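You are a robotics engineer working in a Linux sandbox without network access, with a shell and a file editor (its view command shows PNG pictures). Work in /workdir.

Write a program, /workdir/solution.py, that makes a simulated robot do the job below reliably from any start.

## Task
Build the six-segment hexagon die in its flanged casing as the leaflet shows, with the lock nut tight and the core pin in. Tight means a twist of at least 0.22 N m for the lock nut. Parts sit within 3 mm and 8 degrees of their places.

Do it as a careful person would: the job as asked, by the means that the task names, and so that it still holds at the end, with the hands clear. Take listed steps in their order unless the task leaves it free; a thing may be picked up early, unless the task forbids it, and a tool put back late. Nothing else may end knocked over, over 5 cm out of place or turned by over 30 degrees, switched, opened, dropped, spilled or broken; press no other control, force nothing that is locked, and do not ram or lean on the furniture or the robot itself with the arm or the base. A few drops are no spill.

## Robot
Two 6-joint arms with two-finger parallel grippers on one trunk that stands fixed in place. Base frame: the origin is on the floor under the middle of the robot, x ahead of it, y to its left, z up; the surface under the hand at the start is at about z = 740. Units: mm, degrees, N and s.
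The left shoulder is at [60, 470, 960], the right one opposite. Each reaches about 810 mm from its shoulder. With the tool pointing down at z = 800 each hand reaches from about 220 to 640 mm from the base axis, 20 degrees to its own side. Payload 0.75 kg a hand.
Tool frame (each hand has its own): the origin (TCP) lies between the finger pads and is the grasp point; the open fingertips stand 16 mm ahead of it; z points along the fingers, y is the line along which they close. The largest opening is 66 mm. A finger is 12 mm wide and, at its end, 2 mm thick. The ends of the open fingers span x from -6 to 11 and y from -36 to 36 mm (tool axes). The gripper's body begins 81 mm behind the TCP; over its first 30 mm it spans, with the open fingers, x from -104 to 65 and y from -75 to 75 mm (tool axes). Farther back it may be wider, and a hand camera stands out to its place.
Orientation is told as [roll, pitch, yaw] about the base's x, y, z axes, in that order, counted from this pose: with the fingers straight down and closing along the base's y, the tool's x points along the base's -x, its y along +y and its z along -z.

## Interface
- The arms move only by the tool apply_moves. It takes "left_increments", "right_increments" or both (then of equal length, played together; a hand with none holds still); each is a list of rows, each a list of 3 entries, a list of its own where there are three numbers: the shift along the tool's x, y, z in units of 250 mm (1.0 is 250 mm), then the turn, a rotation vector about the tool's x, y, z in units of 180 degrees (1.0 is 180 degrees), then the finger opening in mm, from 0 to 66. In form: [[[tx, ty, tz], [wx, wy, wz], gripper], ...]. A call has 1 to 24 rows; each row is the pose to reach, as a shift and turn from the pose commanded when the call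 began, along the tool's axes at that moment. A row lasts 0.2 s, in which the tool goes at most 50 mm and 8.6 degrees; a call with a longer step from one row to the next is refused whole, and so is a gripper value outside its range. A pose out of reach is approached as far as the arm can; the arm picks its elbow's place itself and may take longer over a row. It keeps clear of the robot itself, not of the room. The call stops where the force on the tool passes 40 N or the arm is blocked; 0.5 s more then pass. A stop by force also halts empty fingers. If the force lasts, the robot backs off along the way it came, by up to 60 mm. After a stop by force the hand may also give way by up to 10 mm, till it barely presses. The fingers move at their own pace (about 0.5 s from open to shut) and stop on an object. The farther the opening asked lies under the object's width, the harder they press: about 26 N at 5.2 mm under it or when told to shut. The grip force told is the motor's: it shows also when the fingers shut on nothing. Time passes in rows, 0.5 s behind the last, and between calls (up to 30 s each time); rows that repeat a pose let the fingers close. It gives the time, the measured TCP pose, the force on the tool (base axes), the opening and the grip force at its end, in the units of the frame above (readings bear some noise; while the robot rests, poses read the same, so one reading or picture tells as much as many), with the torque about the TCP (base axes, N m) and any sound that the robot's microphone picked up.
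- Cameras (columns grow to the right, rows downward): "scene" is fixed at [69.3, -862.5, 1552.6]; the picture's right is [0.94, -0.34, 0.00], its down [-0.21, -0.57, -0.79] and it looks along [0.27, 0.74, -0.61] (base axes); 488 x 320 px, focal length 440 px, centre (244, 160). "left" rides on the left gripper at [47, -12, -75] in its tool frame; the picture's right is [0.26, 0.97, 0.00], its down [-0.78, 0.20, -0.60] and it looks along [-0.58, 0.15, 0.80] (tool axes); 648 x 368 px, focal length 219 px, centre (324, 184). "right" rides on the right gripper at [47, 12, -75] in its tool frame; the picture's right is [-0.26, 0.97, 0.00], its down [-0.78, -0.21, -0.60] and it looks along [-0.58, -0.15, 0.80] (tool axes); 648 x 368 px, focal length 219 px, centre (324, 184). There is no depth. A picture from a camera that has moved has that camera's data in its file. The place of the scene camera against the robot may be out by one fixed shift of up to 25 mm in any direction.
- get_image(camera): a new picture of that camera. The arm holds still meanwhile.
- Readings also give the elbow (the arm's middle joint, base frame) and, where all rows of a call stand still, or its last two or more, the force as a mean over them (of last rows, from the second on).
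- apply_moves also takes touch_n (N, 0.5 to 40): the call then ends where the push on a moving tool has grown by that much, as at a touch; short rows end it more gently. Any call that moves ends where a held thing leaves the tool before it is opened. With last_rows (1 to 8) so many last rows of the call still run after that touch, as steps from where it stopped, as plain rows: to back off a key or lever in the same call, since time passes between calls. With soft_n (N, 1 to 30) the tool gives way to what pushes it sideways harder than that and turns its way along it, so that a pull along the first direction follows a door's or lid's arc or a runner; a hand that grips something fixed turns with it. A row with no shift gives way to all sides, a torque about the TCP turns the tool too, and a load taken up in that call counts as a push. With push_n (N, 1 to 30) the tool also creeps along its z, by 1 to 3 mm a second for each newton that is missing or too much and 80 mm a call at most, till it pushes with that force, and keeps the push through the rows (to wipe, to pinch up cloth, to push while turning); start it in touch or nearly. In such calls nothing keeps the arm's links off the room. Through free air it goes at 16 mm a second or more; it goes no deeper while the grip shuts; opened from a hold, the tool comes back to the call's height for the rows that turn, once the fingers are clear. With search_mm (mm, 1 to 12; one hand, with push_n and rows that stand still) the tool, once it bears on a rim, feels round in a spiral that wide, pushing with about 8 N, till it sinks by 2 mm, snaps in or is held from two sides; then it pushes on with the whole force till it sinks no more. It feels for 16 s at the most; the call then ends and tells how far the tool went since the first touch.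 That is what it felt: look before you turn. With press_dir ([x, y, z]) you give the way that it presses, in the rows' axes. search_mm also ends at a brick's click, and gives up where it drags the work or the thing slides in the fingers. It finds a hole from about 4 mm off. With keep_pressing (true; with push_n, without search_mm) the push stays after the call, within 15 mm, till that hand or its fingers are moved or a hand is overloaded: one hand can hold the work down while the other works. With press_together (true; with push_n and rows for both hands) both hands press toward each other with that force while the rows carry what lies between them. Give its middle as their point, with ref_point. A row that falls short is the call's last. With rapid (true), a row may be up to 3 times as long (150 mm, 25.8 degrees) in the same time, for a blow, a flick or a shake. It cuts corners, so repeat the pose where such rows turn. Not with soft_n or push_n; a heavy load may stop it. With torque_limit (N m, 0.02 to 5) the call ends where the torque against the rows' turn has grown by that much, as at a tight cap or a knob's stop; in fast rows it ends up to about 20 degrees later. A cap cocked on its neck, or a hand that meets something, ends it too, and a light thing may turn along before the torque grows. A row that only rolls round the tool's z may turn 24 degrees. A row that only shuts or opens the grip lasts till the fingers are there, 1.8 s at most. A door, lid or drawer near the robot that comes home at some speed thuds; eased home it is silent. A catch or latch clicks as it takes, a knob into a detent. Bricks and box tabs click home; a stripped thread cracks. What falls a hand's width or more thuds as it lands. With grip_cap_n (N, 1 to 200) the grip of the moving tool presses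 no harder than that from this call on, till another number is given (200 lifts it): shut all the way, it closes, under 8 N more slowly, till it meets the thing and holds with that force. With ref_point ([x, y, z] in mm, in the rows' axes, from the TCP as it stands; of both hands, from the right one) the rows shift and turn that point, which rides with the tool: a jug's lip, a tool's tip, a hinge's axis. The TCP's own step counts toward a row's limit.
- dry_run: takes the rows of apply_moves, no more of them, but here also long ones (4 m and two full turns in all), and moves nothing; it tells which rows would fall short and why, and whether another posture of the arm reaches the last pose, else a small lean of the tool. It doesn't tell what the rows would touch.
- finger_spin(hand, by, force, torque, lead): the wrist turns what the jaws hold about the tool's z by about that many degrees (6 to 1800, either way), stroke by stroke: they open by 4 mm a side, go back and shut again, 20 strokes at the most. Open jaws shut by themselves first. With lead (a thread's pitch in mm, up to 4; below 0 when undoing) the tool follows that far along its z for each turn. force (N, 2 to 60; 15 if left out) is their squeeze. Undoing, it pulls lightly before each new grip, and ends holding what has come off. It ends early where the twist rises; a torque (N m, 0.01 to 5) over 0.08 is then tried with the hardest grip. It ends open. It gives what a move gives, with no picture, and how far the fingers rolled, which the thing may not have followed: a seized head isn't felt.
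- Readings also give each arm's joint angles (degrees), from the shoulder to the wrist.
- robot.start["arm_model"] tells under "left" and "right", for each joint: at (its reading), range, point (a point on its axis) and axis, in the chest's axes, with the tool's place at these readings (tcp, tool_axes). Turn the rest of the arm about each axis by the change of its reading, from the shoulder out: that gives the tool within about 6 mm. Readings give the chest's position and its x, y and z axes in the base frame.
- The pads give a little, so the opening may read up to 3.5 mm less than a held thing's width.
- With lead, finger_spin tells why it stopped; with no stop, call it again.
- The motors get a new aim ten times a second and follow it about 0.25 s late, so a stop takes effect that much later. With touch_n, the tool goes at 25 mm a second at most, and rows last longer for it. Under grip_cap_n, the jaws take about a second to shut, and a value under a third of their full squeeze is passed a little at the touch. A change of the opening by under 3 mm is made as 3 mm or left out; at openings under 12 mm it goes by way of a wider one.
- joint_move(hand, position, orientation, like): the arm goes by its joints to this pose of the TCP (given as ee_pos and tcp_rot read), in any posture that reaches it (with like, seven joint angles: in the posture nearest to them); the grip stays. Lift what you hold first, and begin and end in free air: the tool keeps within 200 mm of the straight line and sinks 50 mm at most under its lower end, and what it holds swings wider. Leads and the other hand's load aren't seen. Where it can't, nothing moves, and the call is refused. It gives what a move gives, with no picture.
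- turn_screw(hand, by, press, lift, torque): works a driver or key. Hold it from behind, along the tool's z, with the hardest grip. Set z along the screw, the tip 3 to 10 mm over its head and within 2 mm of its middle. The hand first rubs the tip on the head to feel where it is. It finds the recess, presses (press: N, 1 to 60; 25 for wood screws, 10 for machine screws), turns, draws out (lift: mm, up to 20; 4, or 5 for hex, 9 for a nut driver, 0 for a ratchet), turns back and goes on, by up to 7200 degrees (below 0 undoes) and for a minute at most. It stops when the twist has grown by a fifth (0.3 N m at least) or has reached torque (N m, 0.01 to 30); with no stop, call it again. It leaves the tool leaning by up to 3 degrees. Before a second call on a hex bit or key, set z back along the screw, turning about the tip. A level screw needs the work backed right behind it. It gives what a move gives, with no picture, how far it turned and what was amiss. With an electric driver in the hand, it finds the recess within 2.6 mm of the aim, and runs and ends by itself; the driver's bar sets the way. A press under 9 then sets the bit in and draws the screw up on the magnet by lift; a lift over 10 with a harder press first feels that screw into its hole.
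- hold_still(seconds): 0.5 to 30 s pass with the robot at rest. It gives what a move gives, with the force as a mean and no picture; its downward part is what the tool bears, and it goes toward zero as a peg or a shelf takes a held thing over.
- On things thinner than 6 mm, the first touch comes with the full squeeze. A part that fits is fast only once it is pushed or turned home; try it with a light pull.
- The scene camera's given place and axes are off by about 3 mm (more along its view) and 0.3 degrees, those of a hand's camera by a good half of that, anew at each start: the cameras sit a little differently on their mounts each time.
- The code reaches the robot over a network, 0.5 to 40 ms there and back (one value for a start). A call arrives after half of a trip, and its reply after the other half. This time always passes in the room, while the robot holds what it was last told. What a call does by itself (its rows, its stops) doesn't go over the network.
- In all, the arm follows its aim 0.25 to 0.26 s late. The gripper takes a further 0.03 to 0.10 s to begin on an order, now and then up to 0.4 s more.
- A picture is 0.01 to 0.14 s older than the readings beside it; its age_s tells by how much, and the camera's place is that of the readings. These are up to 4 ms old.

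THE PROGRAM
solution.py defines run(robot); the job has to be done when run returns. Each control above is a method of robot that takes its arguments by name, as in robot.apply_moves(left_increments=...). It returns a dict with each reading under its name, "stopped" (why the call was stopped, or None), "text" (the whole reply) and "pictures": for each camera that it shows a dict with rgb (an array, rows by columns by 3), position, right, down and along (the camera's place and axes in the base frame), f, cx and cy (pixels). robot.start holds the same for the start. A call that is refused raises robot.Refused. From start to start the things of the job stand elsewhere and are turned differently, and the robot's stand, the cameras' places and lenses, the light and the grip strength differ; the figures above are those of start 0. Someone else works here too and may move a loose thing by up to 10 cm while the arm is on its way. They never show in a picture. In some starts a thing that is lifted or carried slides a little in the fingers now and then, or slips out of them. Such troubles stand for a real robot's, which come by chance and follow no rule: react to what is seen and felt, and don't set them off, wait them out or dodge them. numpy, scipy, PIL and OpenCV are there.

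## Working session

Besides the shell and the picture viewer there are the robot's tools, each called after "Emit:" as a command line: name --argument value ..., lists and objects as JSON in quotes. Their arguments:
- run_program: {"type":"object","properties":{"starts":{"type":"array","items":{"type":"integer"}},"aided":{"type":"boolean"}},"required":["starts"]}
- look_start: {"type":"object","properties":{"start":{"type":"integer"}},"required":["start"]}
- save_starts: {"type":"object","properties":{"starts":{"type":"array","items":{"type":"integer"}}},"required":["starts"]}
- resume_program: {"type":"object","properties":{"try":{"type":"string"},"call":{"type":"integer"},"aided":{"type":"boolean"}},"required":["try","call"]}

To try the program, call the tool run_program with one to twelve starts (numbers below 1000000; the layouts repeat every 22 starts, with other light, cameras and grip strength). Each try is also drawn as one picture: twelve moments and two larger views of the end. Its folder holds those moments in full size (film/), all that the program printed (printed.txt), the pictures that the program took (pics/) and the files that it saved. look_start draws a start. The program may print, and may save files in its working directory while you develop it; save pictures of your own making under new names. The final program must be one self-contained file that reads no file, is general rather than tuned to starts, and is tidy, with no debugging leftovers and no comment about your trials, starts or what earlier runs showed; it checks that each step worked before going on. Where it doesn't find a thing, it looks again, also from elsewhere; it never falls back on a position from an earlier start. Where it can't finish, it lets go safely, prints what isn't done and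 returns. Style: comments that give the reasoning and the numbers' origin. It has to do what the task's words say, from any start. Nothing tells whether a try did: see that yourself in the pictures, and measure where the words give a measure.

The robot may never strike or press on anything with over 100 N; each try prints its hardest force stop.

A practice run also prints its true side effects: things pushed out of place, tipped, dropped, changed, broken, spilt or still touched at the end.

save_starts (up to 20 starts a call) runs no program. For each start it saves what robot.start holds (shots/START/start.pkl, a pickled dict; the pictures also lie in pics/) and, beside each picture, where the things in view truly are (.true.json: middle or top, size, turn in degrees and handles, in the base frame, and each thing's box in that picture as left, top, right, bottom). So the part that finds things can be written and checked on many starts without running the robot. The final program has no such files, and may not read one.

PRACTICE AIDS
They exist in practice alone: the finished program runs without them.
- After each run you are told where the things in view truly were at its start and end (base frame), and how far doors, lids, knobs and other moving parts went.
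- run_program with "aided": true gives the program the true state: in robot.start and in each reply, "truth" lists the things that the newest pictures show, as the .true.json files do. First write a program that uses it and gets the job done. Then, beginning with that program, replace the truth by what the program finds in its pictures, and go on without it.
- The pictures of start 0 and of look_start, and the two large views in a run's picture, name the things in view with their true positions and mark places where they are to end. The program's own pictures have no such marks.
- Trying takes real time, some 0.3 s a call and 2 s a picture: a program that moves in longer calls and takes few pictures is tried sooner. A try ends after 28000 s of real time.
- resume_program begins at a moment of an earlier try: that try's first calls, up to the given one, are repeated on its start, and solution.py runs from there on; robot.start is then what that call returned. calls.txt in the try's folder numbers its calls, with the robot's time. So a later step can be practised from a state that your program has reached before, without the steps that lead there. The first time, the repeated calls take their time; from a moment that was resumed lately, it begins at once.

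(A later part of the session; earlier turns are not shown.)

```bash
cd /workdir && wc -l src/*.py dev/*.py && cat src/10_base.py src/20_arm.py
```

```text
   112 src/10_base.py
   225 src/20_arm.py
   112 src/30_shapes.py
   163 src/40_view.py
   236 src/50_scene.py
   135 src/55_search.py
    91 src/60_grips.py
   240 src/70_bench.py
   169 src/80_hands.py
   482 src/90_job.py
    13 dev/an1.py
    15 dev/an10.py
    15 dev/an11.py
    43 dev/an12.py
    28 dev/an13.py
    21 dev/an14.py
    31 dev/an15.py
    14 dev/an2.py
    31 dev/an3.py
    54 dev/an4.py
    16 dev/an5.py
    10 dev/an6.py
    32 dev/an7.py
    51 dev/an8.py
    24 dev/an9.py
    29 dev/base0.py
    49 dev/base1.py
    20 dev/blob0.py
     9 dev/crop.py
    61 dev/dims.py
     4 dev/ed.py
    27 dev/exp1.py
    23 dev/exp2.py
   140 dev/hooks.py
    29 dev/kin.py
     6 dev/layouts.py
    23 dev/lib.py
    15 dev/mont.py
    17 dev/ov.py
    16 dev/plot.py
   188 dev/vis0.py
    13 dev/x1.py
    36 dev/x2.py
    34 dev/x3.py
  3102 total
"""Builds the six-segment hexagon die: casing, ejector, segments, clamp ring, lock nut, core pin.

Units are mm and degrees; poses are 4 x 4 matrices, in the base frame unless said otherwise.
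"""
import copy
import functools

import cv2
import numpy as np
from scipy.ndimage import maximum_filter
from scipy.optimize import least_squares
from scipy.spatial import ConvexHull
from scipy.spatial.transform import Rotation

TABLE = 740.0                       # height of the bench, from the robot's description
UP = np.array([0.0, 0.0, 1.0])
DOWN = np.diag([-1.0, 1.0, -1.0])   # the tool's axes at roll = pitch = yaw = 0
RAD = np.pi / 180
norm = np.linalg.norm


class Trouble(Exception):
    """A step did not work; the caller may try it again."""


# ---------------------------------------------------------------------------- geometry

def rot(vector):
    return Rotation.from_rotvec(np.asarray(vector, float) * RAD).as_matrix()


def rotvec(R):
    return Rotation.from_matrix(R).as_rotvec() / RAD


def about(axis, angle):
    """Turn about the x, y or z axis (0, 1, 2), for one angle or many."""
    c, s = np.cos(angle * RAD), np.sin(angle * RAD)
    i, j = (axis + 1) % 3, (axis + 2) % 3
    R = np.zeros(np.shape(angle) + (3, 3))
    R[..., axis, axis], R[..., i, i], R[..., i, j], R[..., j, i], R[..., j, j] = 1, c, -s, s, c
    return R


def pose(p=(0, 0, 0), R=None):
    T = np.eye(4)
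    T[:3, 3] = p
    if R is not None:
        T[:3, :3] = R
    return T


def inverse(T):
    return pose(-T[:3, :3].T @ T[:3, 3], T[:3, :3].T)


def apply(T, points):
    return np.asarray(points, float) @ T[:3, :3].T + T[:3, 3]


def step_pose(x):
    """The pose of a shift x[:3] and a rotation vector x[3:]."""
    return pose(x[:3], rot(x[3:]))


def pose_step(T):
    return np.r_[T[:3, 3], rotvec(T[:3, :3])]


def raised(T, height):
    return pose(height * UP) @ T


def wrap(angle, period=360.0):
    return (angle + period / 2) % period - period / 2


def heading(vector):
    return np.arctan2(vector[..., 1], vector[..., 0]) / RAD


def off_line(points, a, b):
    """The level distance of points from the line between a and b; any of the three may be many."""
    p, line = (points - a)[..., :2], (b - a)[..., :2]
    share = np.clip((p * line).sum(-1) / ((line * line).sum(-1) + 1e-9), 0, 1)
    return norm(p - share[..., None] * line, axis=-1)


def grid(low, high, step):
    """Shifts over a level rectangle."""
    x, y = np.meshgrid(np.arange(low[0], high[0] + 1e-6, step), np.arange(low[1], high[1] + 1e-6, step), indexing="ij")
    return np.stack([x, y, 0 * x], -1)


def outline_of(points):
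    return ConvexHull(points[:, :2]).equations


def inside(outline, points):
    """How far inside a convex outline these points lie, seen from above."""
    return -(points[..., :2] @ outline[:, :2].T + outline[:, 2]).max(-1)


def lies(T):
    return bool(abs(T[2, 2]) < .7)


def tool_axes(yaw, lean=0.0):
    """Fingers down and turned by yaw; lean swings them about their closing line, ahead if positive."""
    return about(2, yaw) @ about(1, -lean) @ DOWN


# ---------------------------------------------------------------------------- the arms

LINK_TO_TOOL = np.array([[0.0, 0, 1], [0, 1, 0], [-1, 0, 0]])
UPPER_ARM_KINK = 11.31              # the elbow stands 60 mm ahead of the 300 mm upper arm
# How far the true arm may differ from its readings (one standard deviation): six joint offsets,
# the shoulder's shift and tilt, two link lengths, the droop of three joints per metre of lever,
# and the hand's shift and turn.
ARM_SPREAD = np.array([2, 2, 2, 4, 3, 2, 6, 6, 6, .4, .4, 2, 2, 1.5, 1.5, 1, 2, 2, 2, .3, .3, .3])
# Joint friction as a dead band, measured by rocking the joints: its half width, how far gravity
# shifts its middle per metre of lever, and the scatter of a joint's resting place.
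SLACK = np.array([.3, .85, .25, .12, .12, .3])
SAG = np.array([0, 2.3, 2.2, 0, 0, 0])
SCATTER = np.array([.1, .15, .25, .12, .22, .12])


class Arm:
    """One arm: its kinematics, what has been learned about their errors, and its moves.

    Joint friction acts as a dead band: a joint comes to rest `slack` short of its aim, around
    a `sag` that gravity sets. Every aim is corrected for both, and each free move refines them.
    """

    def __init__(self, robot, name):
        self.robot, self.name = robot, name
        self.side = 1 if name == "left" else -1
        model = robot.start["arm_model"][name]
        points = np.array(model["point"])
        self.shoulder = points[1] + robot.start["chest position"]
        self.links = (norm(points[3] - points[1]), norm(points[5] - points[3]),
                      norm(model["tcp"] - points[5]))
        self.limits = np.array(model["range"])[[0, 1, 3, 4, 5, 6]]
        self.errors, self.wobble = np.zeros(len(ARM_SPREAD)), np.zeros(6)
        self.slack, self.extra_sag = SLACK.copy(), np.zeros(6)
        self.doubt = np.array([np.diag([.1 + s / 7, k / 3]) ** 2 for s, k in zip(SAG, SLACK)])     # of those two
        self.grip, self.held = 66.0, None
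        self.q = np.array(model["at"])[[0, 1, 3, 4, 5, 6]] * [-self.side, 1, 1, -self.side, 1, -self.side]
        self.read(robot.start)
        self.aim = self.q.copy()
        camera = robot.start["pictures"][name]
        self.mount = inverse(self.forward(self.q)) @ camera_pose(camera)

    # -- kinematics; the left arm's mirrored joints are counted like the right arm's

    def forward(self, q, stretch=(0, 0)):
        upper, fore, hand = self.links
        a, b = (q[1] + UPPER_ARM_KINK) * RAD, (q[1] + q[2]) * RAD
        upper, fore = upper + stretch[0], fore + stretch[1]
        waist = about(2, q[0])
        wrist = waist @ [upper * np.sin(a) + fore * np.sin(b), 0, upper * np.cos(a) + fore * np.cos(b)]
        R = waist @ about(1, q[1] + q[2] - 90) @ about(0, q[3]) @ about(1, q[4]) @ about(0, q[5])
        return pose(self.shoulder + wrist + hand * R[:, 0], R @ LINK_TO_TOOL)

    def solve(self, T, stretch=(0, 0)):
        """Joint angles for a pose or many, elbow up; beyond reach the arm just points there."""
        upper, fore, hand = self.links + np.r_[stretch, 0]
        w = T[..., :3, 3] - hand * T[..., :3, 2] - self.shoulder
        bend = np.arccos(np.clip(((w * w).sum(-1) - upper ** 2 - fore ** 2) / (2 * upper * fore), -1, 1))
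        a = np.arctan2(norm(w[..., :2], axis=-1), w[..., 2]) - np.arctan2(fore * np.sin(bend), upper + fore * np.cos(bend))
        R = about(1, 90 - (a + bend) / RAD) @ about(2, -heading(w)) @ T[..., :3, :3] @ LINK_TO_TOOL.T
        wrist = (np.arctan2(R[..., 1, 0], -R[..., 2, 0]), np.arccos(np.clip(R[..., 0, 0], -1, 1)),
                 np.arctan2(R[..., 0, 1], R[..., 0, 2]))
        return np.stack([heading(w) * RAD, a, bend, *wrist], -1) / RAD + [0, -UPPER_ARM_KINK, UPPER_ARM_KINK, 0, 0, 0]

    def levers(self, q):
        """How far the tool stands out from the joints that bear it, in metres."""
        upper, fore, hand = np.sin(np.array([q[..., 1] + UPPER_ARM_KINK, q[..., 1] + q[..., 2], q[..., [1, 2, 4]].sum(-1)]) * RAD)
        a, b, c = upper * self.links[0], fore * self.links[1], hand * self.links[2]
        return np.stack([0 * a, a + b + c, b + c, 0 * a, c, 0 * a], -1) / 1000

    def sag(self, q):
        return SAG * self.levers(q) + self.extra_sag

    def flaws(self, errors=None, wobble=None):
        """The errors, as the shoulder's step, joint offsets, droops, longer links and the hand's step."""
        e = self.errors if errors is None else errors
        tilt = about(0, e[9]) @ about(1, e[10])
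        hand = e[16:22] + (self.wobble if wobble is None else wobble)
        return (pose(self.shoulder + e[6:9] - tilt @ self.shoulder, tilt), e[:6], np.array([0, e[13], e[14], 0, e[15], 0]),
                e[11:13], pose(hand[:3], about(0, hand[3]) @ about(1, hand[4]) @ about(2, hand[5])))

    def true_pose(self, q=None, errors=None, wobble=None):
        """Where the tool truly is at these joint readings."""
        q = self.q if q is None else q
        shoulder, offsets, droops, longer, hand = self.flaws(errors, wobble)
        return shoulder @ self.forward(q + offsets + droops * self.levers(q), longer) @ hand

    def readings(self, T):
        """The joint readings at which the tool truly is at T, and the strain: the distance from the
        shoulder to the wrist, which is infinite where the joints can't go."""
        shoulder, offsets, droops, longer, hand = self.flaws()
        q = bent = self.solve(inverse(shoulder) @ T @ inverse(hand), longer)
        for _ in range(3):
            q = bent - offsets - droops * self.levers(q)
        bend = np.maximum(np.minimum(q, bent)[..., 2] - UPPER_ARM_KINK, 0) * RAD
        strain = np.hypot(self.links[0] + self.links[1] * np.cos(bend), self.links[1] * np.sin(bend))
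        inside = (q > self.limits[:, 0] + 5) & (q < self.limits[:, 1] - [5, 2, 5, 5, 5, 5])
        return q, np.where(inside.all(-1) & (q[..., 4] > 12), strain, np.inf)

    def joints_for(self, T, spare=2.0):
        """Those readings, or None if T can't be reached with so much to spare."""
        q, strain = self.readings(T)
        return q if strain < self.links[0] + self.links[1] - spare else None

    # -- moves

    def read(self, reply):
        self.reply = reply
        R = Rotation.from_euler("xyz", reply[self.name + "_tcp_rot"], degrees=True).as_matrix() @ DOWN
        q = self.solve(pose(reply[self.name + "_ee_pos"], R))
        self.q = self.q + wrap(q - self.q)
        self.q[5] = -self.side * reply[self.name + "_joint angles"][6] + wrap(
            q[5] + self.side * reply[self.name + "_joint angles"][6])
        self.opening = reply[self.name + "_opening"]

    def resync(self):
        """Give the arm a known aim again, where it stands; needed after a call that changed the aim."""
        self.aim = self.q - self.sag(self.q)
        T = self.forward(self.aim)
        angles = Rotation.from_matrix(T[:3, :3] @ DOWN).as_euler("xyz", degrees=True)
        try:
            self.read(self.robot.joint_move(hand=self.name, position=T[:3, 3].tolist(), orientation=angles.tolist()))
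        except self.robot.Refused:
            pass                    # The aim is then off by the dead band at most, which `sag` takes up.

    def send(self, aims, **options):
        """Play these joint aims, one to a row; a step too long for a row is split."""
        poses, last = [], self.aim
        for aim in aims:
            step = pose_step(inverse(self.forward(last)) @ self.forward(aim))
            n = int(max(norm(step[:3]) / 46, norm(step[3:]) / 8.2)) + 1
            poses += [self.forward(last + (aim - last) * (k + 1) / n) for k in range(n)]
            last = aim
        origin = self.forward(self.aim)
        for i in range(0, len(poses), 20):      # 20 rows turn by less than half a circle
            steps = [pose_step(inverse(origin) @ T) for T in poses[i:i + 20]]
            rows = [[(s[:3] / 250).tolist(), (s[3:] / 180).tolist(), float(self.grip)] for s in steps]
            reply = self.robot.apply_moves(**{self.name + "_increments": rows}, **options)
            self.read(reply)
            origin = poses[i + len(rows) - 1]
            if reply["stopped"] or "short by" in reply["text"]:
                self.resync()
                raise Trouble("the %s arm's move ended early (%s)" % (self.name, reply["stopped"] or "fell short"))
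        self.aim = last

    def follow(self, path, free=True):
        """Lead the joints through these readings, each aim set beyond its dead band.

        The last aim lies in the middle of the band, so that the joints don't creep on. `free`
        says that the tool touches nothing, so that what is missing at the end is the joints' own doing.
        """
        start, last, way, aims = self.q, self.q, np.zeros(6), []
        for q in path:
            moving = np.abs(q - last) > .02
            way = np.where(moving, np.sign(q - last), way)
            last = np.where(moving, q, last)
            aims.append(last - self.sag(last) + way * self.slack)
        self.send(aims + [aims[-1], last - self.sag(last)])
        self.doubt[:, 0, 0] += (.02 + .03 * SAG) ** 2 * (.3 + norm((last - start)[:5]) / 5)
        for j in np.flatnonzero(free & (way != 0) & (np.abs(self.q - start) > .1)):
            h = np.array([1, -way[j]])      # a Kalman filter for the joint's sag and slack
            gain = self.doubt[j] @ h / (h @ self.doubt[j] @ h + SCATTER[j] ** 2)
            self.doubt[j] -= np.outer(gain, h @ self.doubt[j])
            self.extra_sag[j] += gain[0] * (self.q - last)[j]
            self.slack[j] = np.clip(self.slack[j] + gain[1] * (self.q - last)[j], .03, 2)

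    def line(self, start, goal, speed=200.0):
        """Joint readings, one to a row, for a straight move that eases out so that the joints don't coast."""
        A, B = self.forward(start), self.forward(goal)
        swing = np.arccos(np.clip(A[:3, 2] @ B[:3, 2], -1, 1)) / RAD
        roll = abs((goal - start) @ [-1, 0, 0, 0, 0, 1])
        rows = max(norm(B[:3, 3] - A[:3, 3]) / (.2 * speed), np.hypot(swing, roll) / 7.5)
        n = 3
        while True:
            pace = np.minimum(np.minimum(.5 * np.arange(1, n + 1), 12 / speed * np.arange(n, 0, -1) ** 2), 1)
            if pace.sum() >= rows:
                break
            n += 1
        path = []
        for f in np.cumsum(pace) / pace.sum():
            # The roll is led as a joint, so it never takes the way through its end stop.
            z = (1 - f) * A[:3, 2] + f * B[:3, 2]
            z /= norm(z)
            y = np.cross(z, [1, 0, 0]) if abs(z[0]) < .8 else np.cross(z, [0, 1, 0])
            y /= norm(y)
            q = self.solve(pose((1 - f) * A[:3, 3] + f * B[:3, 3], np.c_[np.cross(y, z), y, z]))
            q[5] = (1 - f) * start[5] + f * goal[5]
            path.append(q)
        return path

    def move(self, T, speed=200.0, free=True):
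        """Go straight to the true pose T."""
        goal = self.joints_for(T)
        if goal is None:
            raise Trouble("out of the %s arm's reach" % self.name)
        self.follow(self.line(self.q, goal, speed), free)

    def miss(self, T):
        """The shift and turn that lead from the tool's true pose to T."""
        now = self.true_pose()
        return np.r_[T[:3, 3] - now[:3, 3], rotvec(T[:3, :3] @ now[:3, :3].T)]

    def settle(self, T, within=1.0, tries=3, free=True):
        """Creep closer to T. Every move scatters by about a millimetre, so it may take a few."""
        for k in range(tries):
            miss, enough = self.miss(T), within * (1 + k / 5)
            if norm(miss[:2]) < enough and abs(miss[2]) < 1.3 * enough and norm(miss[3:]) < .6 + enough / 2:
                return
            self.move(T, 30, free)

    def fingers(self, opening):
        self.grip = opening
        self.send([self.aim] * 4)

    def roll(self, by, rate, **options):
        """Turns the wrist by `rate` degrees a row; still rows before that let a push build up.
        Gives the torque against tightening at the end, or None after a stop. The aim is lost."""
        angles = np.sign(by) * np.clip((np.arange(round(abs(by) / rate) + 5) - 2) * rate, 0, abs(by))
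        rows = [[[0, 0, 0], [0, 0, float(angle) / 180], float(self.grip)] for angle in angles]
        self.read(self.robot.apply_moves(**{self.name + "_increments": rows}, **options))
        return None if self.reply["stopped"] else self.reply[self.name + "_torque"][2]


def camera_pose(picture):
    axes = np.c_[picture["right"], picture["down"], picture["along"]]
    return pose(picture["position"], Rotation.from_matrix(axes).as_matrix())
```

```bash
cd /workdir && cat src/30_shapes.py src/40_view.py
```

```text
# ---------------------------------------------------------------------------- shapes

def polygon(corners, radius, first=0.0):
    angles = (first + np.arange(corners) * 360 / corners) * RAD
    return radius * np.c_[np.cos(angles), np.sin(angles)]


def circle(diameter):
    return polygon(48, diameter / 2)


def hexagon(across_flats):
    return polygon(6, across_flats / np.sqrt(3), 30)


def oblong(x, y):
    return np.array([[-x, -y], [x, -y], [x, y], [-x, y]]) / 2


def level(outline, z):
    return np.c_[outline, np.full(len(outline), float(z))]


class Shape:
    """A part as a camera sees it: points along its edges, and convex cells that may hide them.

    `solids` and `hollows` are stacks of (height, outline); the origin is the middle of the foot.
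    The shape looks the same after a turn by `period`. Below the height `dark`, a hollow shows no edges.
    """

    def __init__(self, solids, hollows=(), period=360, dark=0):
        self.period, self.cells, self.views, edges = period, [], {}, []
        for stack, sign in [(s, 1) for s in solids] + [(h, -1) for h in hollows]:
            rims = [level(outline, z) for z, outline in stack]
            for rim in rims:
                edges += [(a, b, 0 * a, 0 * a) for a, b in zip(rim, np.roll(rim, -1, 0)) if sign > 0 or a[2] >= dark]
            for low, high in zip(rims, rims[1:]):
                faces = np.cross(np.roll(low, -1, 0) - low, high - low)
                faces /= norm(faces, axis=1)[:, None]
                self.cells.append((np.r_[faces, [-UP, UP]], np.r_[(faces * low).sum(1), -low[0, 2], high[0, 2]], sign))
                for a, b, m, n in zip(low, high, faces, np.roll(faces, 1, 0)):
                    smooth = m @ n > .97        # such an edge shows only as part of the outline
                    edges += [(a, b, m * smooth, n * smooth)] * bool(sign > 0 or a[2] >= dark)
        rows = []
        for a, b, m, n in edges:
            count = int(round(norm(b - a) / 1.3)) or int(a[2] == b[2])
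            rows += [(a + (b - a) * (k + .5) / count, (b - a) / count, m, n) for k in range(count)]
        self.points, self.tangents, self.faces, self.next_faces = np.array(rows).transpose(1, 0, 2)
        self.hull = np.concatenate([level(outline, z) for stack in solids for z, outline in stack])
        self.height = self.hull[:, 2].max()
        self.middle = (self.hull.min(0) + self.hull.max(0)) / 2
        self.radius = norm(self.hull - self.middle, axis=1).max()

    def hides(self, points, eye):
        """Whether the lines from these points to the eye pass through the material."""
        rays, inside = eye - points, 0
        for faces, offsets, sign in self.cells:
            rate = rays @ faces.T
            reach = (offsets - points @ faces.T) / np.where(np.abs(rate) < 1e-9, 1e-9, rate)
            leave = np.where(rate > -1e-9, reach, 1).min(1, initial=1)
            enter = np.where(rate > -1e-9, 0, reach).max(1, initial=0)
            inside = inside + sign * np.maximum(leave - enter, 0)
        return inside * norm(rays, axis=1) > .4

    def edges(self, eye):
        """The edge points and their tangents that are in sight of the eye."""
        rays = eye - self.points
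        i = np.flatnonzero((rays * self.faces).sum(1) * (rays * self.next_faces).sum(1) <= 0)
        i = i[~self.hides(self.points[i], eye)]
        return self.points[i], self.tangents[i]

    def sketch(self, eye):
        """About 60 of those points, remembered for each direction of view."""
        way = (eye - self.middle) / norm(eye - self.middle)
        key = tuple(np.rint(way * 8))
        if key not in self.views:
            points, tangents = self.edges(self.middle + 250 * np.array(key) / norm(key))
            weight = np.cumsum(norm(np.cross(tangents, way), axis=1))
            i = np.unique(np.searchsorted(weight, (np.arange(60) + .5) / 60 * weight[-1]))
            self.views[key] = points[i], tangents[i]
        return self.views[key]


# The parts' sizes were measured in the hand cameras' pictures. A small chamfer shows as one edge.
SEGMENT_SEAT = 12.9                 # from the die's axis to the middle of a seated segment
HOLE_FLOOR, POCKET_FLOOR, BOSS_TOP = 8.0, 22.0, 34.0
WEDGE = np.array([[-5.95, -3.7], [5.95, -10.6], [5.95, 10.6], [-5.95, 3.7]])     # the die's axis lies along -x
FLANGE = np.r_[polygon(72, 46, 2.5)[np.abs(polygon(72, 46, 2.5)[:, 1]) < 28], oblong(71.2, 58.3)]
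FLANGE = FLANGE[np.argsort(np.arctan2(FLANGE[:, 1], FLANGE[:, 0]))]
SHAPES = {
    "casing": Shape([[(0, FLANGE), (21.6, FLANGE)], [(21.6, circle(50)), (33, circle(50)), (BOSS_TOP, circle(48.3))]],
                    [[(21.5, hexagon(39)), (BOSS_TOP, hexagon(39))], [(HOLE_FLOOR, hexagon(14.8)), (21.5, hexagon(14.8))]], 180),
    "ejector": Shape([[(.6, hexagon(13.4)), (37.4, hexagon(13.4))]], [[(.6, circle(6.4)), (37.4, circle(6.4))]], 60),
    "segment": Shape([[(.55, WEDGE), (27.45, WEDGE)]]),
    "ring": Shape([[(0, circle(49)), (16, circle(49))]], [[(0, hexagon(39.2)), (16, hexagon(39.2))]], 60),
    "nut": Shape([[(0, circle(58)), (30, circle(58))]],
                 [[(0, circle(51)), (24, circle(51))], [(24, circle(25)), (30, circle(25))]], 0, 25),
    "pin": Shape([[(0, circle(6)), (53, circle(6))], [(53, circle(12)), (66, circle(12))]], period=0),
    "block": Shape([[(0, oblong(98, 56)), (26, oblong(98, 56))]], period=180),
}

# A finger in the tool frame, its pad at y = 0 and its back towards +y: a wedge, and a bulge at its root.
FINGER = np.array([[-.9, -.2, 16.1], [8.4, -.2, 16.1], [-.9, 2.6, 16.1], [8.4, 2.6, 16.1],
                   [-27.8, 7.0, -60], [24.2, 7.0, -60], [24.2, 34.4, -60], [-27.8, 34.4, -60]])
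FEELER = FINGER + [0, 0, 2] * (FINGER[:, 2:] > 0)       # the tips touch 2 mm ahead of what the camera shows of them
FINGER_ROOT = np.array([[x, y, z] for x in (-26, 23) for y, z in ((8, -45), (8, -75), (50, -75), (46, -48), (36, -38), (26, -38))], float)


def on_finger(points, side, opening):
    return (points + [0, opening / 2, 0]) * [1, side, 1]


# ---------------------------------------------------------------------------- pictures

class View:
    """A hand camera's picture, and the arm's readings at that time."""

    def __init__(self, arm, picture):
        self.arm, self.q, self.opening = arm, arm.q.copy(), arm.opening
        self.wobble = np.zeros(6)       # the hand's pose beyond what the arm's errors explain
        self.f, self.centre = picture["f"], np.array([picture["cx"], picture["cy"]]) - .5
        self.take(picture["rgb"])
        self.update()
        self.cover()

    def take(self, rgb):
        self.rgb, self.size = rgb, np.array(rgb.shape[1::-1])
        # The root evens out the grain, and lets edges on dark parts count.
        self.tone = cv2.GaussianBlur(16 * np.sqrt(rgb.astype(np.float32) + 6), (0, 0), .6)

    def cover(self):
        """Marks the pixels that the fingers take up, and the picture's rim."""
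        self.covered, self.marks = np.zeros(self.rgb.shape[:2], np.uint8), None
        for side in (1, -1):
            for hull in (FINGER, FINGER_ROOT):
                pixels = self.pixels(apply(inverse(self.arm.mount), on_finger(hull, side, self.opening)))
                cv2.fillConvexPoly(self.covered, cv2.convexHull(np.rint(pixels).astype(np.int32)), 1)
        self.covered = cv2.dilate(self.covered, np.ones((5, 5), np.uint8))
        self.covered[[0, 1, 2, -3, -2, -1]] = self.covered[:, [0, 1, 2, -3, -2, -1]] = 1

    def update(self):
        self.tool = self.arm.true_pose(self.q, wobble=self.wobble)
        self.T = self.tool @ self.arm.mount

    def pixels(self, points):
        """Projects points given in the camera's frame."""
        return points[..., :2] / np.maximum(points[..., 2:], 1) * self.f + self.centre

    def at(self, pixels):
        """Index of these pixels in the picture; those outside fall on its rim, which is covered."""
        i = np.rint(np.clip(pixels, 0, self.size - 1)).astype(int)
        return i[..., 1], i[..., 0]

    def spot(self, points):
        return self.at(self.pixels(apply(inverse(self.T), points)))

    def sees(self, points, within=480):
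        return (self.covered[self.spot(points)] == 0) & (norm(points - self.T[:3, 3], axis=-1) < within)

    def project_edges(self, points, tangents):
        """Pixels, normals and lengths in the picture of edge points given in the camera's frame."""
        pixels = self.pixels(points)
        along = self.pixels(points + tangents / 2) - self.pixels(points - tangents / 2)
        length = norm(along, axis=-1) + 1e-9
        return pixels, along[..., ::-1] * [1, -1] / length[..., None], length

    def crossings(self, pixels, normals, reach):
        """Along each normal, the offsets of the picture's edges and their weights (0 to 1)."""
        offsets = np.arange(-reach - 1, reach + 1.01, .5)
        profile = 0
        for shift, share in ((-1.3, .3), (0, .4), (1.3, .3)):
            line = (pixels + shift * normals[:, ::-1] * [-1, 1])[:, None] + normals[:, None] * offsets[:, None]
            profile = profile + share * cv2.remap(self.tone, line.astype(np.float32), None, cv2.INTER_CUBIC,
                                                  borderMode=cv2.BORDER_REPLICATE)
        slope = norm(profile[:, 2:] - profile[:, :-2], axis=2)
        a, b, c = slope[:, :-2], slope[:, 1:-1], slope[:, 2:]
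        peak = (b > a) & (b >= c)
        return (offsets[2:-2] + .25 * peak * (a - c) / np.minimum(a - 2 * b + c, -1e-6),
                peak * b * b / (b * b + 12 ** 2))       # grain alone gives slopes of about 4

    def edge_marks(self):
        """For eight directions, how much more of an edge runs that way at each pixel than the other ways."""
        if self.marks is None:
            soft = cv2.GaussianBlur(self.tone, (0, 0), .7)
            dx, dy = cv2.Sobel(soft, -1, 1, 0) / 8, cv2.Sobel(soft, -1, 0, 1) / 8
            xx, xy, yy = (dx * dx).sum(2), (dx * dy).sum(2), (dy * dy).sum(2)
            turns = np.arange(8, dtype=np.float32)[:, None, None] * np.pi / 4
            across = np.maximum((xx - yy) * np.cos(turns) + 2 * xy * np.sin(turns), 0)
            marks = across / (xx + yy + 8 ** 2)
            self.marks = ((marks - .5 * marks.mean(0)) * (self.covered == 0)).astype(np.float16)
            self.near_edges = cv2.blur(marks.max(0) * (self.covered == 0), (17, 17)) > .1
        return self.marks

    def tally(self, points, tangents, shifts):
        """For edge points moved by each shift: the sum of the marks they meet, and how many are in sight."""
        T = inverse(self.T)
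        points, moves = apply(T, points), (shifts @ T[:3, :3].T).astype(np.float32)[:, None]
        normals = self.project_edges(points + moves.mean(0), tangents @ T[:3, :3].T)[1]
        ways = np.rint(heading(normals) / 22.5).astype(int) % 8
        rows, columns = self.at(self.pixels(points.astype(np.float32) + moves))
        return np.array([self.edge_marks()[ways, rows, columns].sum(1, dtype=np.float32),
                         (self.covered[rows, columns] == 0).sum(1)])

    def busy(self):
        """The pixels that have edges within a part's width."""
        self.edge_marks()
        return self.near_edges

    def hues(self):
        """Green over red and green over blue, as logarithms, and the logarithm of the brightness."""
        logs = np.log(cv2.GaussianBlur(self.rgb.astype(np.float32), (0, 0), 1) + 8)
        return logs[..., 1] - logs[..., 0], logs[..., 1] - logs[..., 2], logs.mean(2)

    def mat(self):
        """The pixels of the green mat: large smooth patches of its hue, which lies 0.15 from grey."""
        red, blue, light = self.hues()
        slope = np.hypot(cv2.Sobel(light, -1, 1, 0), cv2.Sobel(light, -1, 0, 1)) / 8
        like = (np.hypot(red - self.arm.green[0], blue - self.arm.green[1]) < .06) & (slope < .035) & (light > 4)
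        like &= self.covered == 0
        _, labels, stats, _ = cv2.connectedComponentsWithStats(like.astype(np.uint8), connectivity=4)
        return (stats[:, cv2.CC_STAT_AREA] > 1000)[labels] & like

    def islands(self):
        """Rays (in the camera's frame) to whatever stands free on the mat, and its solid angles."""
        things = cv2.erode((~self.mat() | (self.covered > 0)).astype(np.uint8), np.ones((3, 3), np.uint8))
        count, labels, stats, middles = cv2.connectedComponentsWithStats(things)
        keep = np.setdiff1d(np.flatnonzero(stats[:, cv2.CC_STAT_AREA] > 30), np.r_[0, labels[self.covered > 0]])
        rays = np.c_[(middles[keep] - self.centre) / self.f, np.ones(len(keep))]
        length = norm(rays, axis=1)
        return rays / length[:, None], stats[keep, cv2.CC_STAT_AREA] / self.f ** 2 / length ** 3


def ground(T, rays, height=TABLE):
    """Where a camera's rays meet a level plane."""
    rays = rays @ T[:3, :3].T
    return T[:3, 3] + rays * ((height - T[2, 3]) / np.minimum(rays[..., 2:], -.05))


def fit_green(arm, views):
    """Each camera has its own colour cast. The mat's hue is the usual one in the middle of the bench."""
    spots = grid((280, -80), (540, 240), 4).reshape(-1, 3) + TABLE * UP
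    hues = np.concatenate([np.dstack(view.hues()[:2])[view.spot(spots[view.sees(spots)])] for view in views])
    arm.green = np.median(hues, axis=0)


def fit_mount(arm, views):
    """Finds how the camera sits on the hand, from the outline of the open fingers.

    In the median of the views the fingers stay sharp and the room behind them is wiped out.
    """
    view = copy.copy(views[0])
    view.take(np.median([v.rgb for v in views], axis=0))
    points, tangents = [], []
    for side in (1, -1):
        corners = on_finger(FINGER, side, view.opening)
        for a, b, shares in ((3, 6, (.04, .5)), (0, 4, (.04, .5)), (0, 1, (.2, .8))):
            tangents += [(corners[b] - corners[a]) / norm(corners[b] - corners[a])] * 14
            points += [corners[a] + (corners[b] - corners[a]) * f for f in np.linspace(*shares, 14)]

    def outline(x):
        T = inverse(arm.mount @ step_pose(x * [1.3, 1.3, 1.3, .1, .1, .1]))
        return view.project_edges(apply(T, points), tangents @ T[:3, :3].T)[:2]

    x = np.zeros(6)
    for reach in (12, 7, 4, 2):
        pixels, normals = outline(x)
        offsets, strengths = view.crossings(pixels, normals, reach)
        goal = pixels + normals * offsets[np.arange(len(pixels)), strengths.argmax(1), None]
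        x = least_squares(lambda x: np.r_[np.arcsinh(((outline(x)[0] - goal) * normals).sum(1) / .3) / 2, x], x).x
    arm.mount = arm.mount @ step_pose(x * [1.3, 1.3, 1.3, .1, .1, .1])
    for view in views:
        view.update()
        view.cover()
```

```bash
cd /workdir && cat src/50_scene.py src/55_search.py
```

```text
# ---------------------------------------------------------------------------- where things are

WOBBLE = np.array([.6, .6, .6, .15, .15, .15])      # of a hand's pose, from picture to picture
MISFIT = np.array([.15, .15, .15, .3, .3, .3])      # of a part's pose, however sharp the picture
ON_TABLE = np.array([4, 4, .1, .02, .02, 8])


def adjoint(T):
    """Turns a small step in the frame T into one in the frame that T is given in."""
    R, p = T[:3, :3], T[:3, 3]
    return np.block([[R, np.cross(p, R.T).T * RAD], [np.zeros((3, 3)), R]])


class Thing:
    """A part, with its pose relative to what carries it: the table (None), an arm or another part."""

    def __init__(self, kind, local, parent=None, shape=None):
        self.kind, self.local, self.parent = kind, local, parent
        self.shape = shape or SHAPES[kind]
        self.index = None               # of its pose among the scene's unknowns
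        self.seat = None                # where it was put in the casing

    def pose(self, view=None):
        if self.parent is None:
            return self.local
        if isinstance(self.parent, Thing):
            return self.parent.pose(view) @ self.local
        return (view.tool if view and view.arm is self.parent else self.parent.true_pose()) @ self.local

    def middle(self, view=None):
        return apply(self.pose(view), self.shape.middle)

    def corners(self):
        return apply(self.pose(), self.shape.hull)


class Scene:
    """One running estimate of the arms' errors and the parts' poses, with their joint covariance.

    A picture tells where a part's edges lie against the camera. The same parts seen from many
    postures thus tell the arms' errors too, which reach 35 mm at the fingertips.
    """

    def __init__(self, arms):
        self.arms, self.things = arms, []
        self.cov = np.diag(np.tile(ARM_SPREAD, len(arms)) ** 2)
        self.index = dict(zip(arms, np.arange(len(self.cov)).reshape(len(arms), -1)))

    def add(self, thing):
        self.things.append(thing)
        thing.index = len(self.cov) + np.arange(6)
        self.cov = np.pad(self.cov, (0, 6))
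        self.put(thing, thing.local)
        return thing

    def put(self, thing, local, parent=None, spread=ON_TABLE, frame=None):
        """Starts a thing's estimate afresh."""
        thing.local, thing.parent = local, parent
        self.cov[thing.index] = self.cov[:, thing.index] = 0
        self.loosen(thing, spread, frame)

    def loosen(self, thing, spread, frame=None):
        """Allows that the thing may have shifted by this much. The spread is along the axes of `frame`,
        a pose in the parent's frame; without one, along the parent's axes at the thing's own place."""
        A = adjoint(inverse(thing.local) @ (pose(thing.local[:3, 3]) if frame is None else frame)) * spread
        self.cov[np.ix_(thing.index, thing.index)] += A @ A.T

    def of_kind(self, kind):
        return [thing for thing in self.things if thing.kind == kind]

    def revise(self, thing, local, spread, fresh_spread, frame=None):
        """A search has put the thing at `local`. Close to the old estimate, that one is kept and loosened."""
        if norm(apply(local, thing.shape.hull) - apply(thing.local, thing.shape.hull), axis=1).max() > 2.2:
            self.put(thing, local, thing.parent, fresh_spread, frame)
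        else:
            self.loosen(thing, spread, frame)

    def family(self, thing):
        return [other for other in self.things if thing in (other, other.parent)]

    def in_sight(self, view, thing):
        """The thing's edge points and tangents that the view should show, in the thing's frame."""
        T = inverse(view.T) @ thing.pose(view)
        middle = apply(T, thing.shape.middle)
        if not 20 < middle[2] < 450 or isinstance(thing.parent, Arm) and thing.parent is not view.arm:
            return np.zeros((2, 0, 3))
        points, tangents = thing.shape.edges(inverse(T)[:3, 3])
        seen = apply(T, points)
        i = np.flatnonzero((seen[:, 2] > 20) & (view.covered[view.at(view.pixels(seen))] == 0))
        for other in self.things:
            back = inverse(other.pose(view)) @ view.T
            if other is not thing and len(i):
                there = apply(inverse(back), other.shape.middle)
                if norm(there - middle * (there @ middle) / (middle @ middle)) < other.shape.radius + thing.shape.radius:
                    i = i[~other.shape.hides(apply(back, seen[i]), back[:3, 3])]
        return points[i], tangents[i]

    @staticmethod
    def project(view, thing, points, tangents):
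        T = inverse(view.T) @ thing.pose(view)
        return view.project_edges(apply(T, points), tangents @ T[:3, :3].T)

    def support(self, views, thing):
        """The share of the edges of a thing, and of the parts in it, that the pictures bear out. Each picture
        counts with the direction in which that share is least, so that a line on the bench passes for no part."""
        found, total, ways = 0, 20, polygon(12, 1)[:6].T
        for view in views:
            edges = [self.project(view, part, *self.in_sight(view, part)) for part in self.family(thing)]
            pixels, normals, length = map(np.concatenate, zip(*edges))
            if len(pixels):
                offsets, strengths = view.crossings(pixels, normals, 2)
                shown, weights = (strengths * (np.abs(offsets) < 1.1)).max(1), length * (normals @ ways).T ** 2
                found += length.sum() * (weights @ shown / (weights.sum(1) + 1e-9)).min()
                total += length.sum()
        return found / total

    def realign(self, views, thing, spread, turn=16):
        """A thing on the table may have been shifted. Tries its edges, and those of the parts in it,
        at all places within 11 mm; small shifts are the likelier."""
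        shifts, centre = grid((-11.2, -11.2), (11.2, 11.2), .8).reshape(-1, 3), pose(thing.middle())
        yaws = np.arange(-turn, turn + 1, 2 if thing.shape.radius > 30 else 4)
        yaws = yaws if thing.shape.period or lies(thing.local) else np.zeros(1)
        moves = [centre @ pose(R=about(2, yaw)) @ inverse(centre) for yaw in yaws]
        tallies = np.zeros((2, len(yaws), len(shifts)))
        for view in views:
            edges = [(part.pose(), *self.in_sight(view, part)) for part in self.family(thing)]
            points = np.concatenate([apply(T, points) for T, points, _ in edges])
            tangents = np.concatenate([tangents @ T[:3, :3].T for T, _, tangents in edges])
            some = slice(None, None, len(points) // 200 + 1)
            for k, T in enumerate(moves if len(points) else []):
                tallies[:, k] += view.tally(apply(T, points[some]), tangents[some] @ T[:3, :3].T, shifts)
        scores = tallies[0] / (tallies[1] + 25) - .004 * norm(shifts, axis=1) - .001 * np.abs(yaws)[:, None]
        k, i = np.unravel_index(scores.argmax(), scores.shape)
        self.revise(thing, pose(shifts[i]) @ moves[k] @ thing.local, spread, ON_TABLE)

    def adjust(self, views, things, widths=(2.5, 1.8, 1.3, 1, .7, .7), fresh=True):
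        """Fits the things' edges to the pictures. Each edge point is drawn to the picture's edges
        near it, within a width (in pixels) that narrows round by round. Only `fresh` pictures
        tell about the arms too; others have done so before."""
        n, errors = len(self.cov), len(ARM_SPREAD)
        prior = np.diag(np.r_[np.zeros(n), np.tile(WOBBLE ** -2, len(views))])
        prior[:n, :n] = np.linalg.inv(self.cov)
        total = np.zeros(len(prior))
        by_errors = [np.array([pose_step(inverse(v.tool) @ v.arm.true_pose(v.q, v.arm.errors + d, v.wobble))
                               for d in np.eye(errors) * .1]).T / .1 for v in views]
        edges = [[(thing, *self.in_sight(view, thing)) for thing in things] for view in views]
        for width in widths:
            fits = []
            for k, view in enumerate(views):
                for thing, points, tangents in edges[k]:
                    if len(points) < 8:
                        continue
                    T = inverse(view.T) @ thing.pose(view)
                    pixels, normals, length = self.project(view, thing, points, tangents)
                    M = np.zeros((6, len(prior)))       # how the unknowns move the thing against the camera
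                    M[:, thing.index] = np.eye(6)
                    if isinstance(thing.parent, Thing):
                        M[:, thing.parent.index] = adjoint(inverse(thing.local))
                    if fresh and thing.parent is not view.arm:
                        by_tool = -adjoint(inverse(thing.pose(view)) @ view.tool)
                        M[:, self.index[view.arm]] = by_tool @ by_errors[k]
                        M[:, n + 6 * k:n + 6 * k + 6] = by_tool
                    outward = (normals * (pixels - view.centre)).sum(1) / view.f
                    push = np.c_[normals, -outward] * view.f / apply(T, points)[:, 2:] @ T[:3, :3]
                    J = np.c_[push, np.cross(points, push) * RAD]
                    # The size of a small part in the fingers tells little about its distance.
                    ray = np.r_[inverse(T)[:3, 3] - thing.shape.middle, 0, 0, 0] * .5 / thing.shape.radius
                    misfit = np.diag(MISFIT ** 2) + np.outer(ray, ray) * (thing.parent is view.arm)
                    # Points count as independent, and good to 0.6 px, from 3 px apart.
                    fits.append((M, J, misfit, np.minimum(length / 3, 1) / .6 ** 2,
                                 *view.crossings(pixels, normals, np.ceil(2.5 * width + 1))))
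            step = np.zeros(len(prior))
            for _ in range(4):
                H, g = prior.copy(), -prior @ total
                for M, J, misfit, share, offsets, strengths in fits:
                    pull = strengths * np.exp(-.5 * ((offsets - (J @ (M @ step))[:, None]) / width) ** 2)
                    weight = share * pull.sum(1) / (pull.sum(1) + .25)
                    goal = (pull * offsets).sum(1) / (pull.sum(1) + 1e-9)
                    h = (J.T * weight) @ J
                    soften = M.T @ np.linalg.inv(np.eye(6) + h @ misfit)
                    H += soften @ h @ M
                    g += soften @ ((J.T * weight) @ goal)
                step = np.linalg.solve(H, g)
            total += step
            for arm in self.arms:
                arm.errors = arm.errors + step[self.index[arm]]
            for thing in self.things:
                thing.local = thing.local @ step_pose(step[thing.index])
            for k, view in enumerate(views):
                view.wobble += step[n + 6 * k:n + 6 * k + 6]
                view.update()
        for view in views:
            if np.array_equal(view.q, view.arm.q):
                view.arm.wobble = view.wobble.copy()
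        self.cov = np.linalg.inv(H)[:n, :n]
        self.cov = (self.cov + self.cov.T) / 2

    def rough_out(self, views):
        """A first estimate of the arms' errors: those at which the pictures agree best on where the
        islands on the mat lie, whose middles are about 14 mm above it. Gives those places.

        Which island is which is not known, so the fit is started from many guesses."""
        islands = [view.islands() for view in views]
        spread = np.kron(np.eye(len(self.arms)), np.diag(ARM_SPREAD)[:, :9])

        def places(x):
            errors = spread @ x
            return np.concatenate([ground(v.arm.true_pose(v.q, errors[self.index[v.arm]]) @ v.arm.mount, rays, TABLE + 14)
                                   for v, (rays, _) in zip(views, islands)])

        unit = np.eye(spread.shape[1])
        spots = places(0 * unit[0])
        shifts = np.stack([places(x) - spots for x in unit], -1)
        owner = np.repeat(np.arange(len(views)), [len(rays) for rays, _ in islands])
        distance = norm(spots - np.array([view.T[:3, 3] for view in views])[owner], axis=1)
        size = distance * np.sqrt(np.concatenate([area for _, area in islands]))
        size[(size < 14) | (distance > 450)] = np.nan
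        a, b = np.nonzero((owner[:, None] < owner) & (np.abs(np.log(size[:, None] / size)) < .35)
                          & (norm(spots[:, None] - spots, axis=2) < 90))
        gaps, J = spots[a] - spots[b], shifts[a] - shifts[b]
        x = np.random.default_rng(0).normal(size=(100, len(unit)))
        for width in (14, 14, 10, 10, 7, 7, 5, 5, 4, 4):
            fit = np.exp(-.5 * ((gaps + np.tensordot(x, J, (1, 2))) ** 2).sum(2) / width ** 2)
            H = np.tensordot(fit, J.transpose(0, 2, 1) @ J, 1) + unit * width ** 2
            x = -np.linalg.solve(H, (fit @ np.einsum("pi,pik->pk", gaps, J))[..., None])[..., 0]
        best = (fit.sum(1) - .25 * (x * x).sum(1)).argmax()
        for arm in self.arms:
            arm.errors = (spread @ x[best])[self.index[arm]]
        for view in views:
            view.update()
        spots, agreed = places(x[best]), []
        for i in a[np.argsort(-fit[best])][:(fit[best] > .1).sum()]:
            agreed += [spots[i]] * all(norm(spots[i] - spot) > 20 for spot in agreed)
        return agreed


# ---------------------------------------------------------------------------- finding parts

BENCH = np.array([[200.0, -440.0], [720.0, 520.0]])     # where a part within the arms' reach can be
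WANTED = {"casing": 1, "ejector": 1, "segment": 6, "ring": 1, "nut": 1, "pin": 1}
BRASS = ("ejector", "pin")
LEAFLET_WIDTH = 420.0
PIN_FOOT = 6.0                      # the pin's hole in the block ends so far above the table


def laid(kind, height, roll=0.0, tilt=90.0):
    """A part on its side with its middle at this height, rolled about its axis."""
    return pose(height * UP, about(1, tilt) @ about(2, roll)) @ pose(-SHAPES[kind].middle)


# The ways a part can lie on the table. A segment lies on its inner face, a flank or its outer face.
LYING = {
    "ejector": [laid("ejector", 6.7)],
    "segment": [laid("segment", 6, 180), laid("segment", 6.2, 120), laid("segment", 6)],
    "pin": [laid("pin", 4.9, tilt=86.8)],
}


def standing(x, y, yaw):
    return pose([x, y, TABLE], about(2, yaw))


def resting(kind, T):
    """The pose in which a part comes to rest that is let go at T."""
    rest = max([np.eye(4)] + LYING.get(kind, []), key=lambda rest: rest[2, :3] @ T[2, :3])
    turn = T[:3, :3] @ rest[:3, :3].T
    yaw = np.arctan2(turn[1, 0] - turn[0, 1], turn[0, 0] + turn[1, 1]) / RAD
    return standing(*apply(T, SHAPES[kind].middle)[:2], yaw) @ rest


def match(views, shape, poses, shifts, above=0.0):
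    """How well the views show the shape at each pose, moved by each shift; 0.25 and more is good.

    Only edges `above` the table count. Few visible edges lower the score.
    """
    tallies = np.zeros((2, len(poses), len(shifts)))
    centre = shifts.mean(0)
    middle = apply(poses[0], shape.middle) + centre
    probes = middle + np.r_[shifts[::7] - centre, np.eye(3) * shape.radius, -np.eye(3) * shape.radius]
    for view in views:
        distance = norm(middle - view.T[:3, 3])
        for k, T in enumerate(poses if distance < 480 and view.sees(probes, 600).any() else []):
            points, tangents = shape.sketch(apply(inverse(T), view.T[:3, 3] - centre))
            points = apply(T, points)
            high = points[:, 2] > TABLE + above - 1
            tallies[:, k] += min(1, (300 / distance) ** 2) * view.tally(points[high], tangents[high] @ T[:3, :3].T, shifts)
    return tallies[0] / (tallies[1] + 25)


def turns(shape, step):
    return np.arange(0, max(shape.period, 1), step)


def sweep(views, shape, rest, low, high, above=0.0, keep=4):
    """The best matches (score, pose) of a shape, posed as `rest` on the table, within a rectangle."""
    spots = grid(low, high, 2.5)
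    yaws = turns(shape, 20 if shape.radius < 20 else 10) if rest[2, 2] > .99 else np.arange(0, 360, 12)
    poses = [standing(0, 0, yaw) @ rest for yaw in yaws]
    # Only where the views show some edges is it worth trying the shape.
    middles = spots + apply(poses[0], shape.middle)[2] * UP
    busy, seen = np.zeros((2,) + spots.shape[:2])
    for view in views:
        near = view.sees(middles)
        busy += near * view.busy()[view.spot(middles)]
        seen += near
    worth = maximum_filter(busy > .5 * seen, 13 if 25 < shape.radius < 45 else 3)
    scores = np.zeros((len(poses),) + worth.shape, np.float32)
    for i in range(0, worth.shape[0], 20):
        for j in range(0, worth.shape[1], 20):
            a, b = np.nonzero(worth[i:i + 20, j:j + 20])
            if len(a):
                scores[:, a + i, b + j] = match(views, shape, poses, spots[a + i, b + j], above)
    best = scores.max(0)
    peaks = np.argwhere((best == maximum_filter(best, 9)) & (best > .08))
    peaks = sorted(peaks.tolist(), key=lambda p: -best[p[0], p[1]])[:keep]
    return [refine(views, shape, pose(spots[i, j]) @ poses[scores[:, i, j].argmax()], above) for i, j in peaks]


def refine(views, shape, T, above):
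    """The best match (score, pose) between the steps of a sweep."""
    shifts = grid((-2.4, -2.4), (2.4, 2.4), .8).reshape(-1, 3)
    yaws = np.arange(-12, 13, 4) if shape.period or lies(T) else [0]
    poses = [pose(T[:3, 3], about(2, yaw) @ T[:3, :3]) for yaw in yaws]
    scores = match(views, shape, poses, shifts, above)
    k, i = np.unravel_index(scores.argmax(), scores.shape)
    return scores[k, i], pose(shifts[i]) @ poses[k]


def find_mat(views):
    """The green mat's outline, and the pose of the leaflet's lower edge (x points behind it):
    a line with green before it and none behind."""
    spots = grid((180, -440), (800, 560), 4) + TABLE * UP
    green, seen = np.zeros((2,) + spots.shape[:2])
    for view in views:
        near = view.sees(spots, 600)
        green += near * view.mat()[view.spot(spots)]
        seen += near
    green = (green / np.maximum(seen, 1)).astype(np.float32)
    _, labels, stats, _ = cv2.connectedComponentsWithStats((green > .5).astype(np.uint8))
    if len(stats) < 2:
        raise Trouble("the mat is not in sight")
    mat = outline_of(spots[labels == 1 + stats[1:, cv2.CC_STAT_AREA].argmax()])
    along = np.arange(-LEAFLET_WIDTH / 2, LEAFLET_WIDTH / 2, 6)
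    middles, best = grid((590, -200), (750, 330), 4).reshape(-1, 3), (-np.inf, None)
    for yaw in range(-20, 21):
        score = 0
        for ahead, weight in ((-6, 1), (6, -1), (20, -1)):
            line = middles[:, None] + np.c_[0 * along + ahead, along, 0 * along] @ about(2, yaw).T
            cells = ((line - spots[0, 0])[..., 1::-1] / 4).astype(np.float32)
            score = score + weight * cv2.remap(green, cells, None, cv2.INTER_LINEAR).mean(1)
        best = max(best, (score.max(), standing(*middles[score.argmax(), :2], yaw)), key=lambda b: b[0])
    return mat, best[1]


def leaflet_gap(leaflet, points):
    """How far these points stay clear of the leaflet, which leans back by 35 degrees."""
    x, y, z = apply(inverse(leaflet), points).T
    return np.maximum(z * np.sin(35 * RAD) - x * np.cos(35 * RAD), np.abs(y) - LEAFLET_WIDTH / 2 - 10)


def brassiness(views, shape, T):
    """The share of a shape's upper body that shows yellow or brown."""
    top = shape.hull[shape.hull[:, 2] == shape.height].mean(0)
    points = apply(T, top - np.linspace(1, 11, 6)[:, None] * UP + np.array([[2, 0, 0], [0, 2, 0], [-2, 0, 0], [0, -2, 0]])[:, None])
    votes = [np.zeros(1)]
    for view in views:
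        colours = np.log(view.rgb[view.spot(points)][view.sees(points, 400)] + 8.0)
        votes.append((colours[:, 0] - colours[:, 2] > .4) & (colours[:, 0] > colours[:, 1]))
    return np.concatenate(votes).mean()
```

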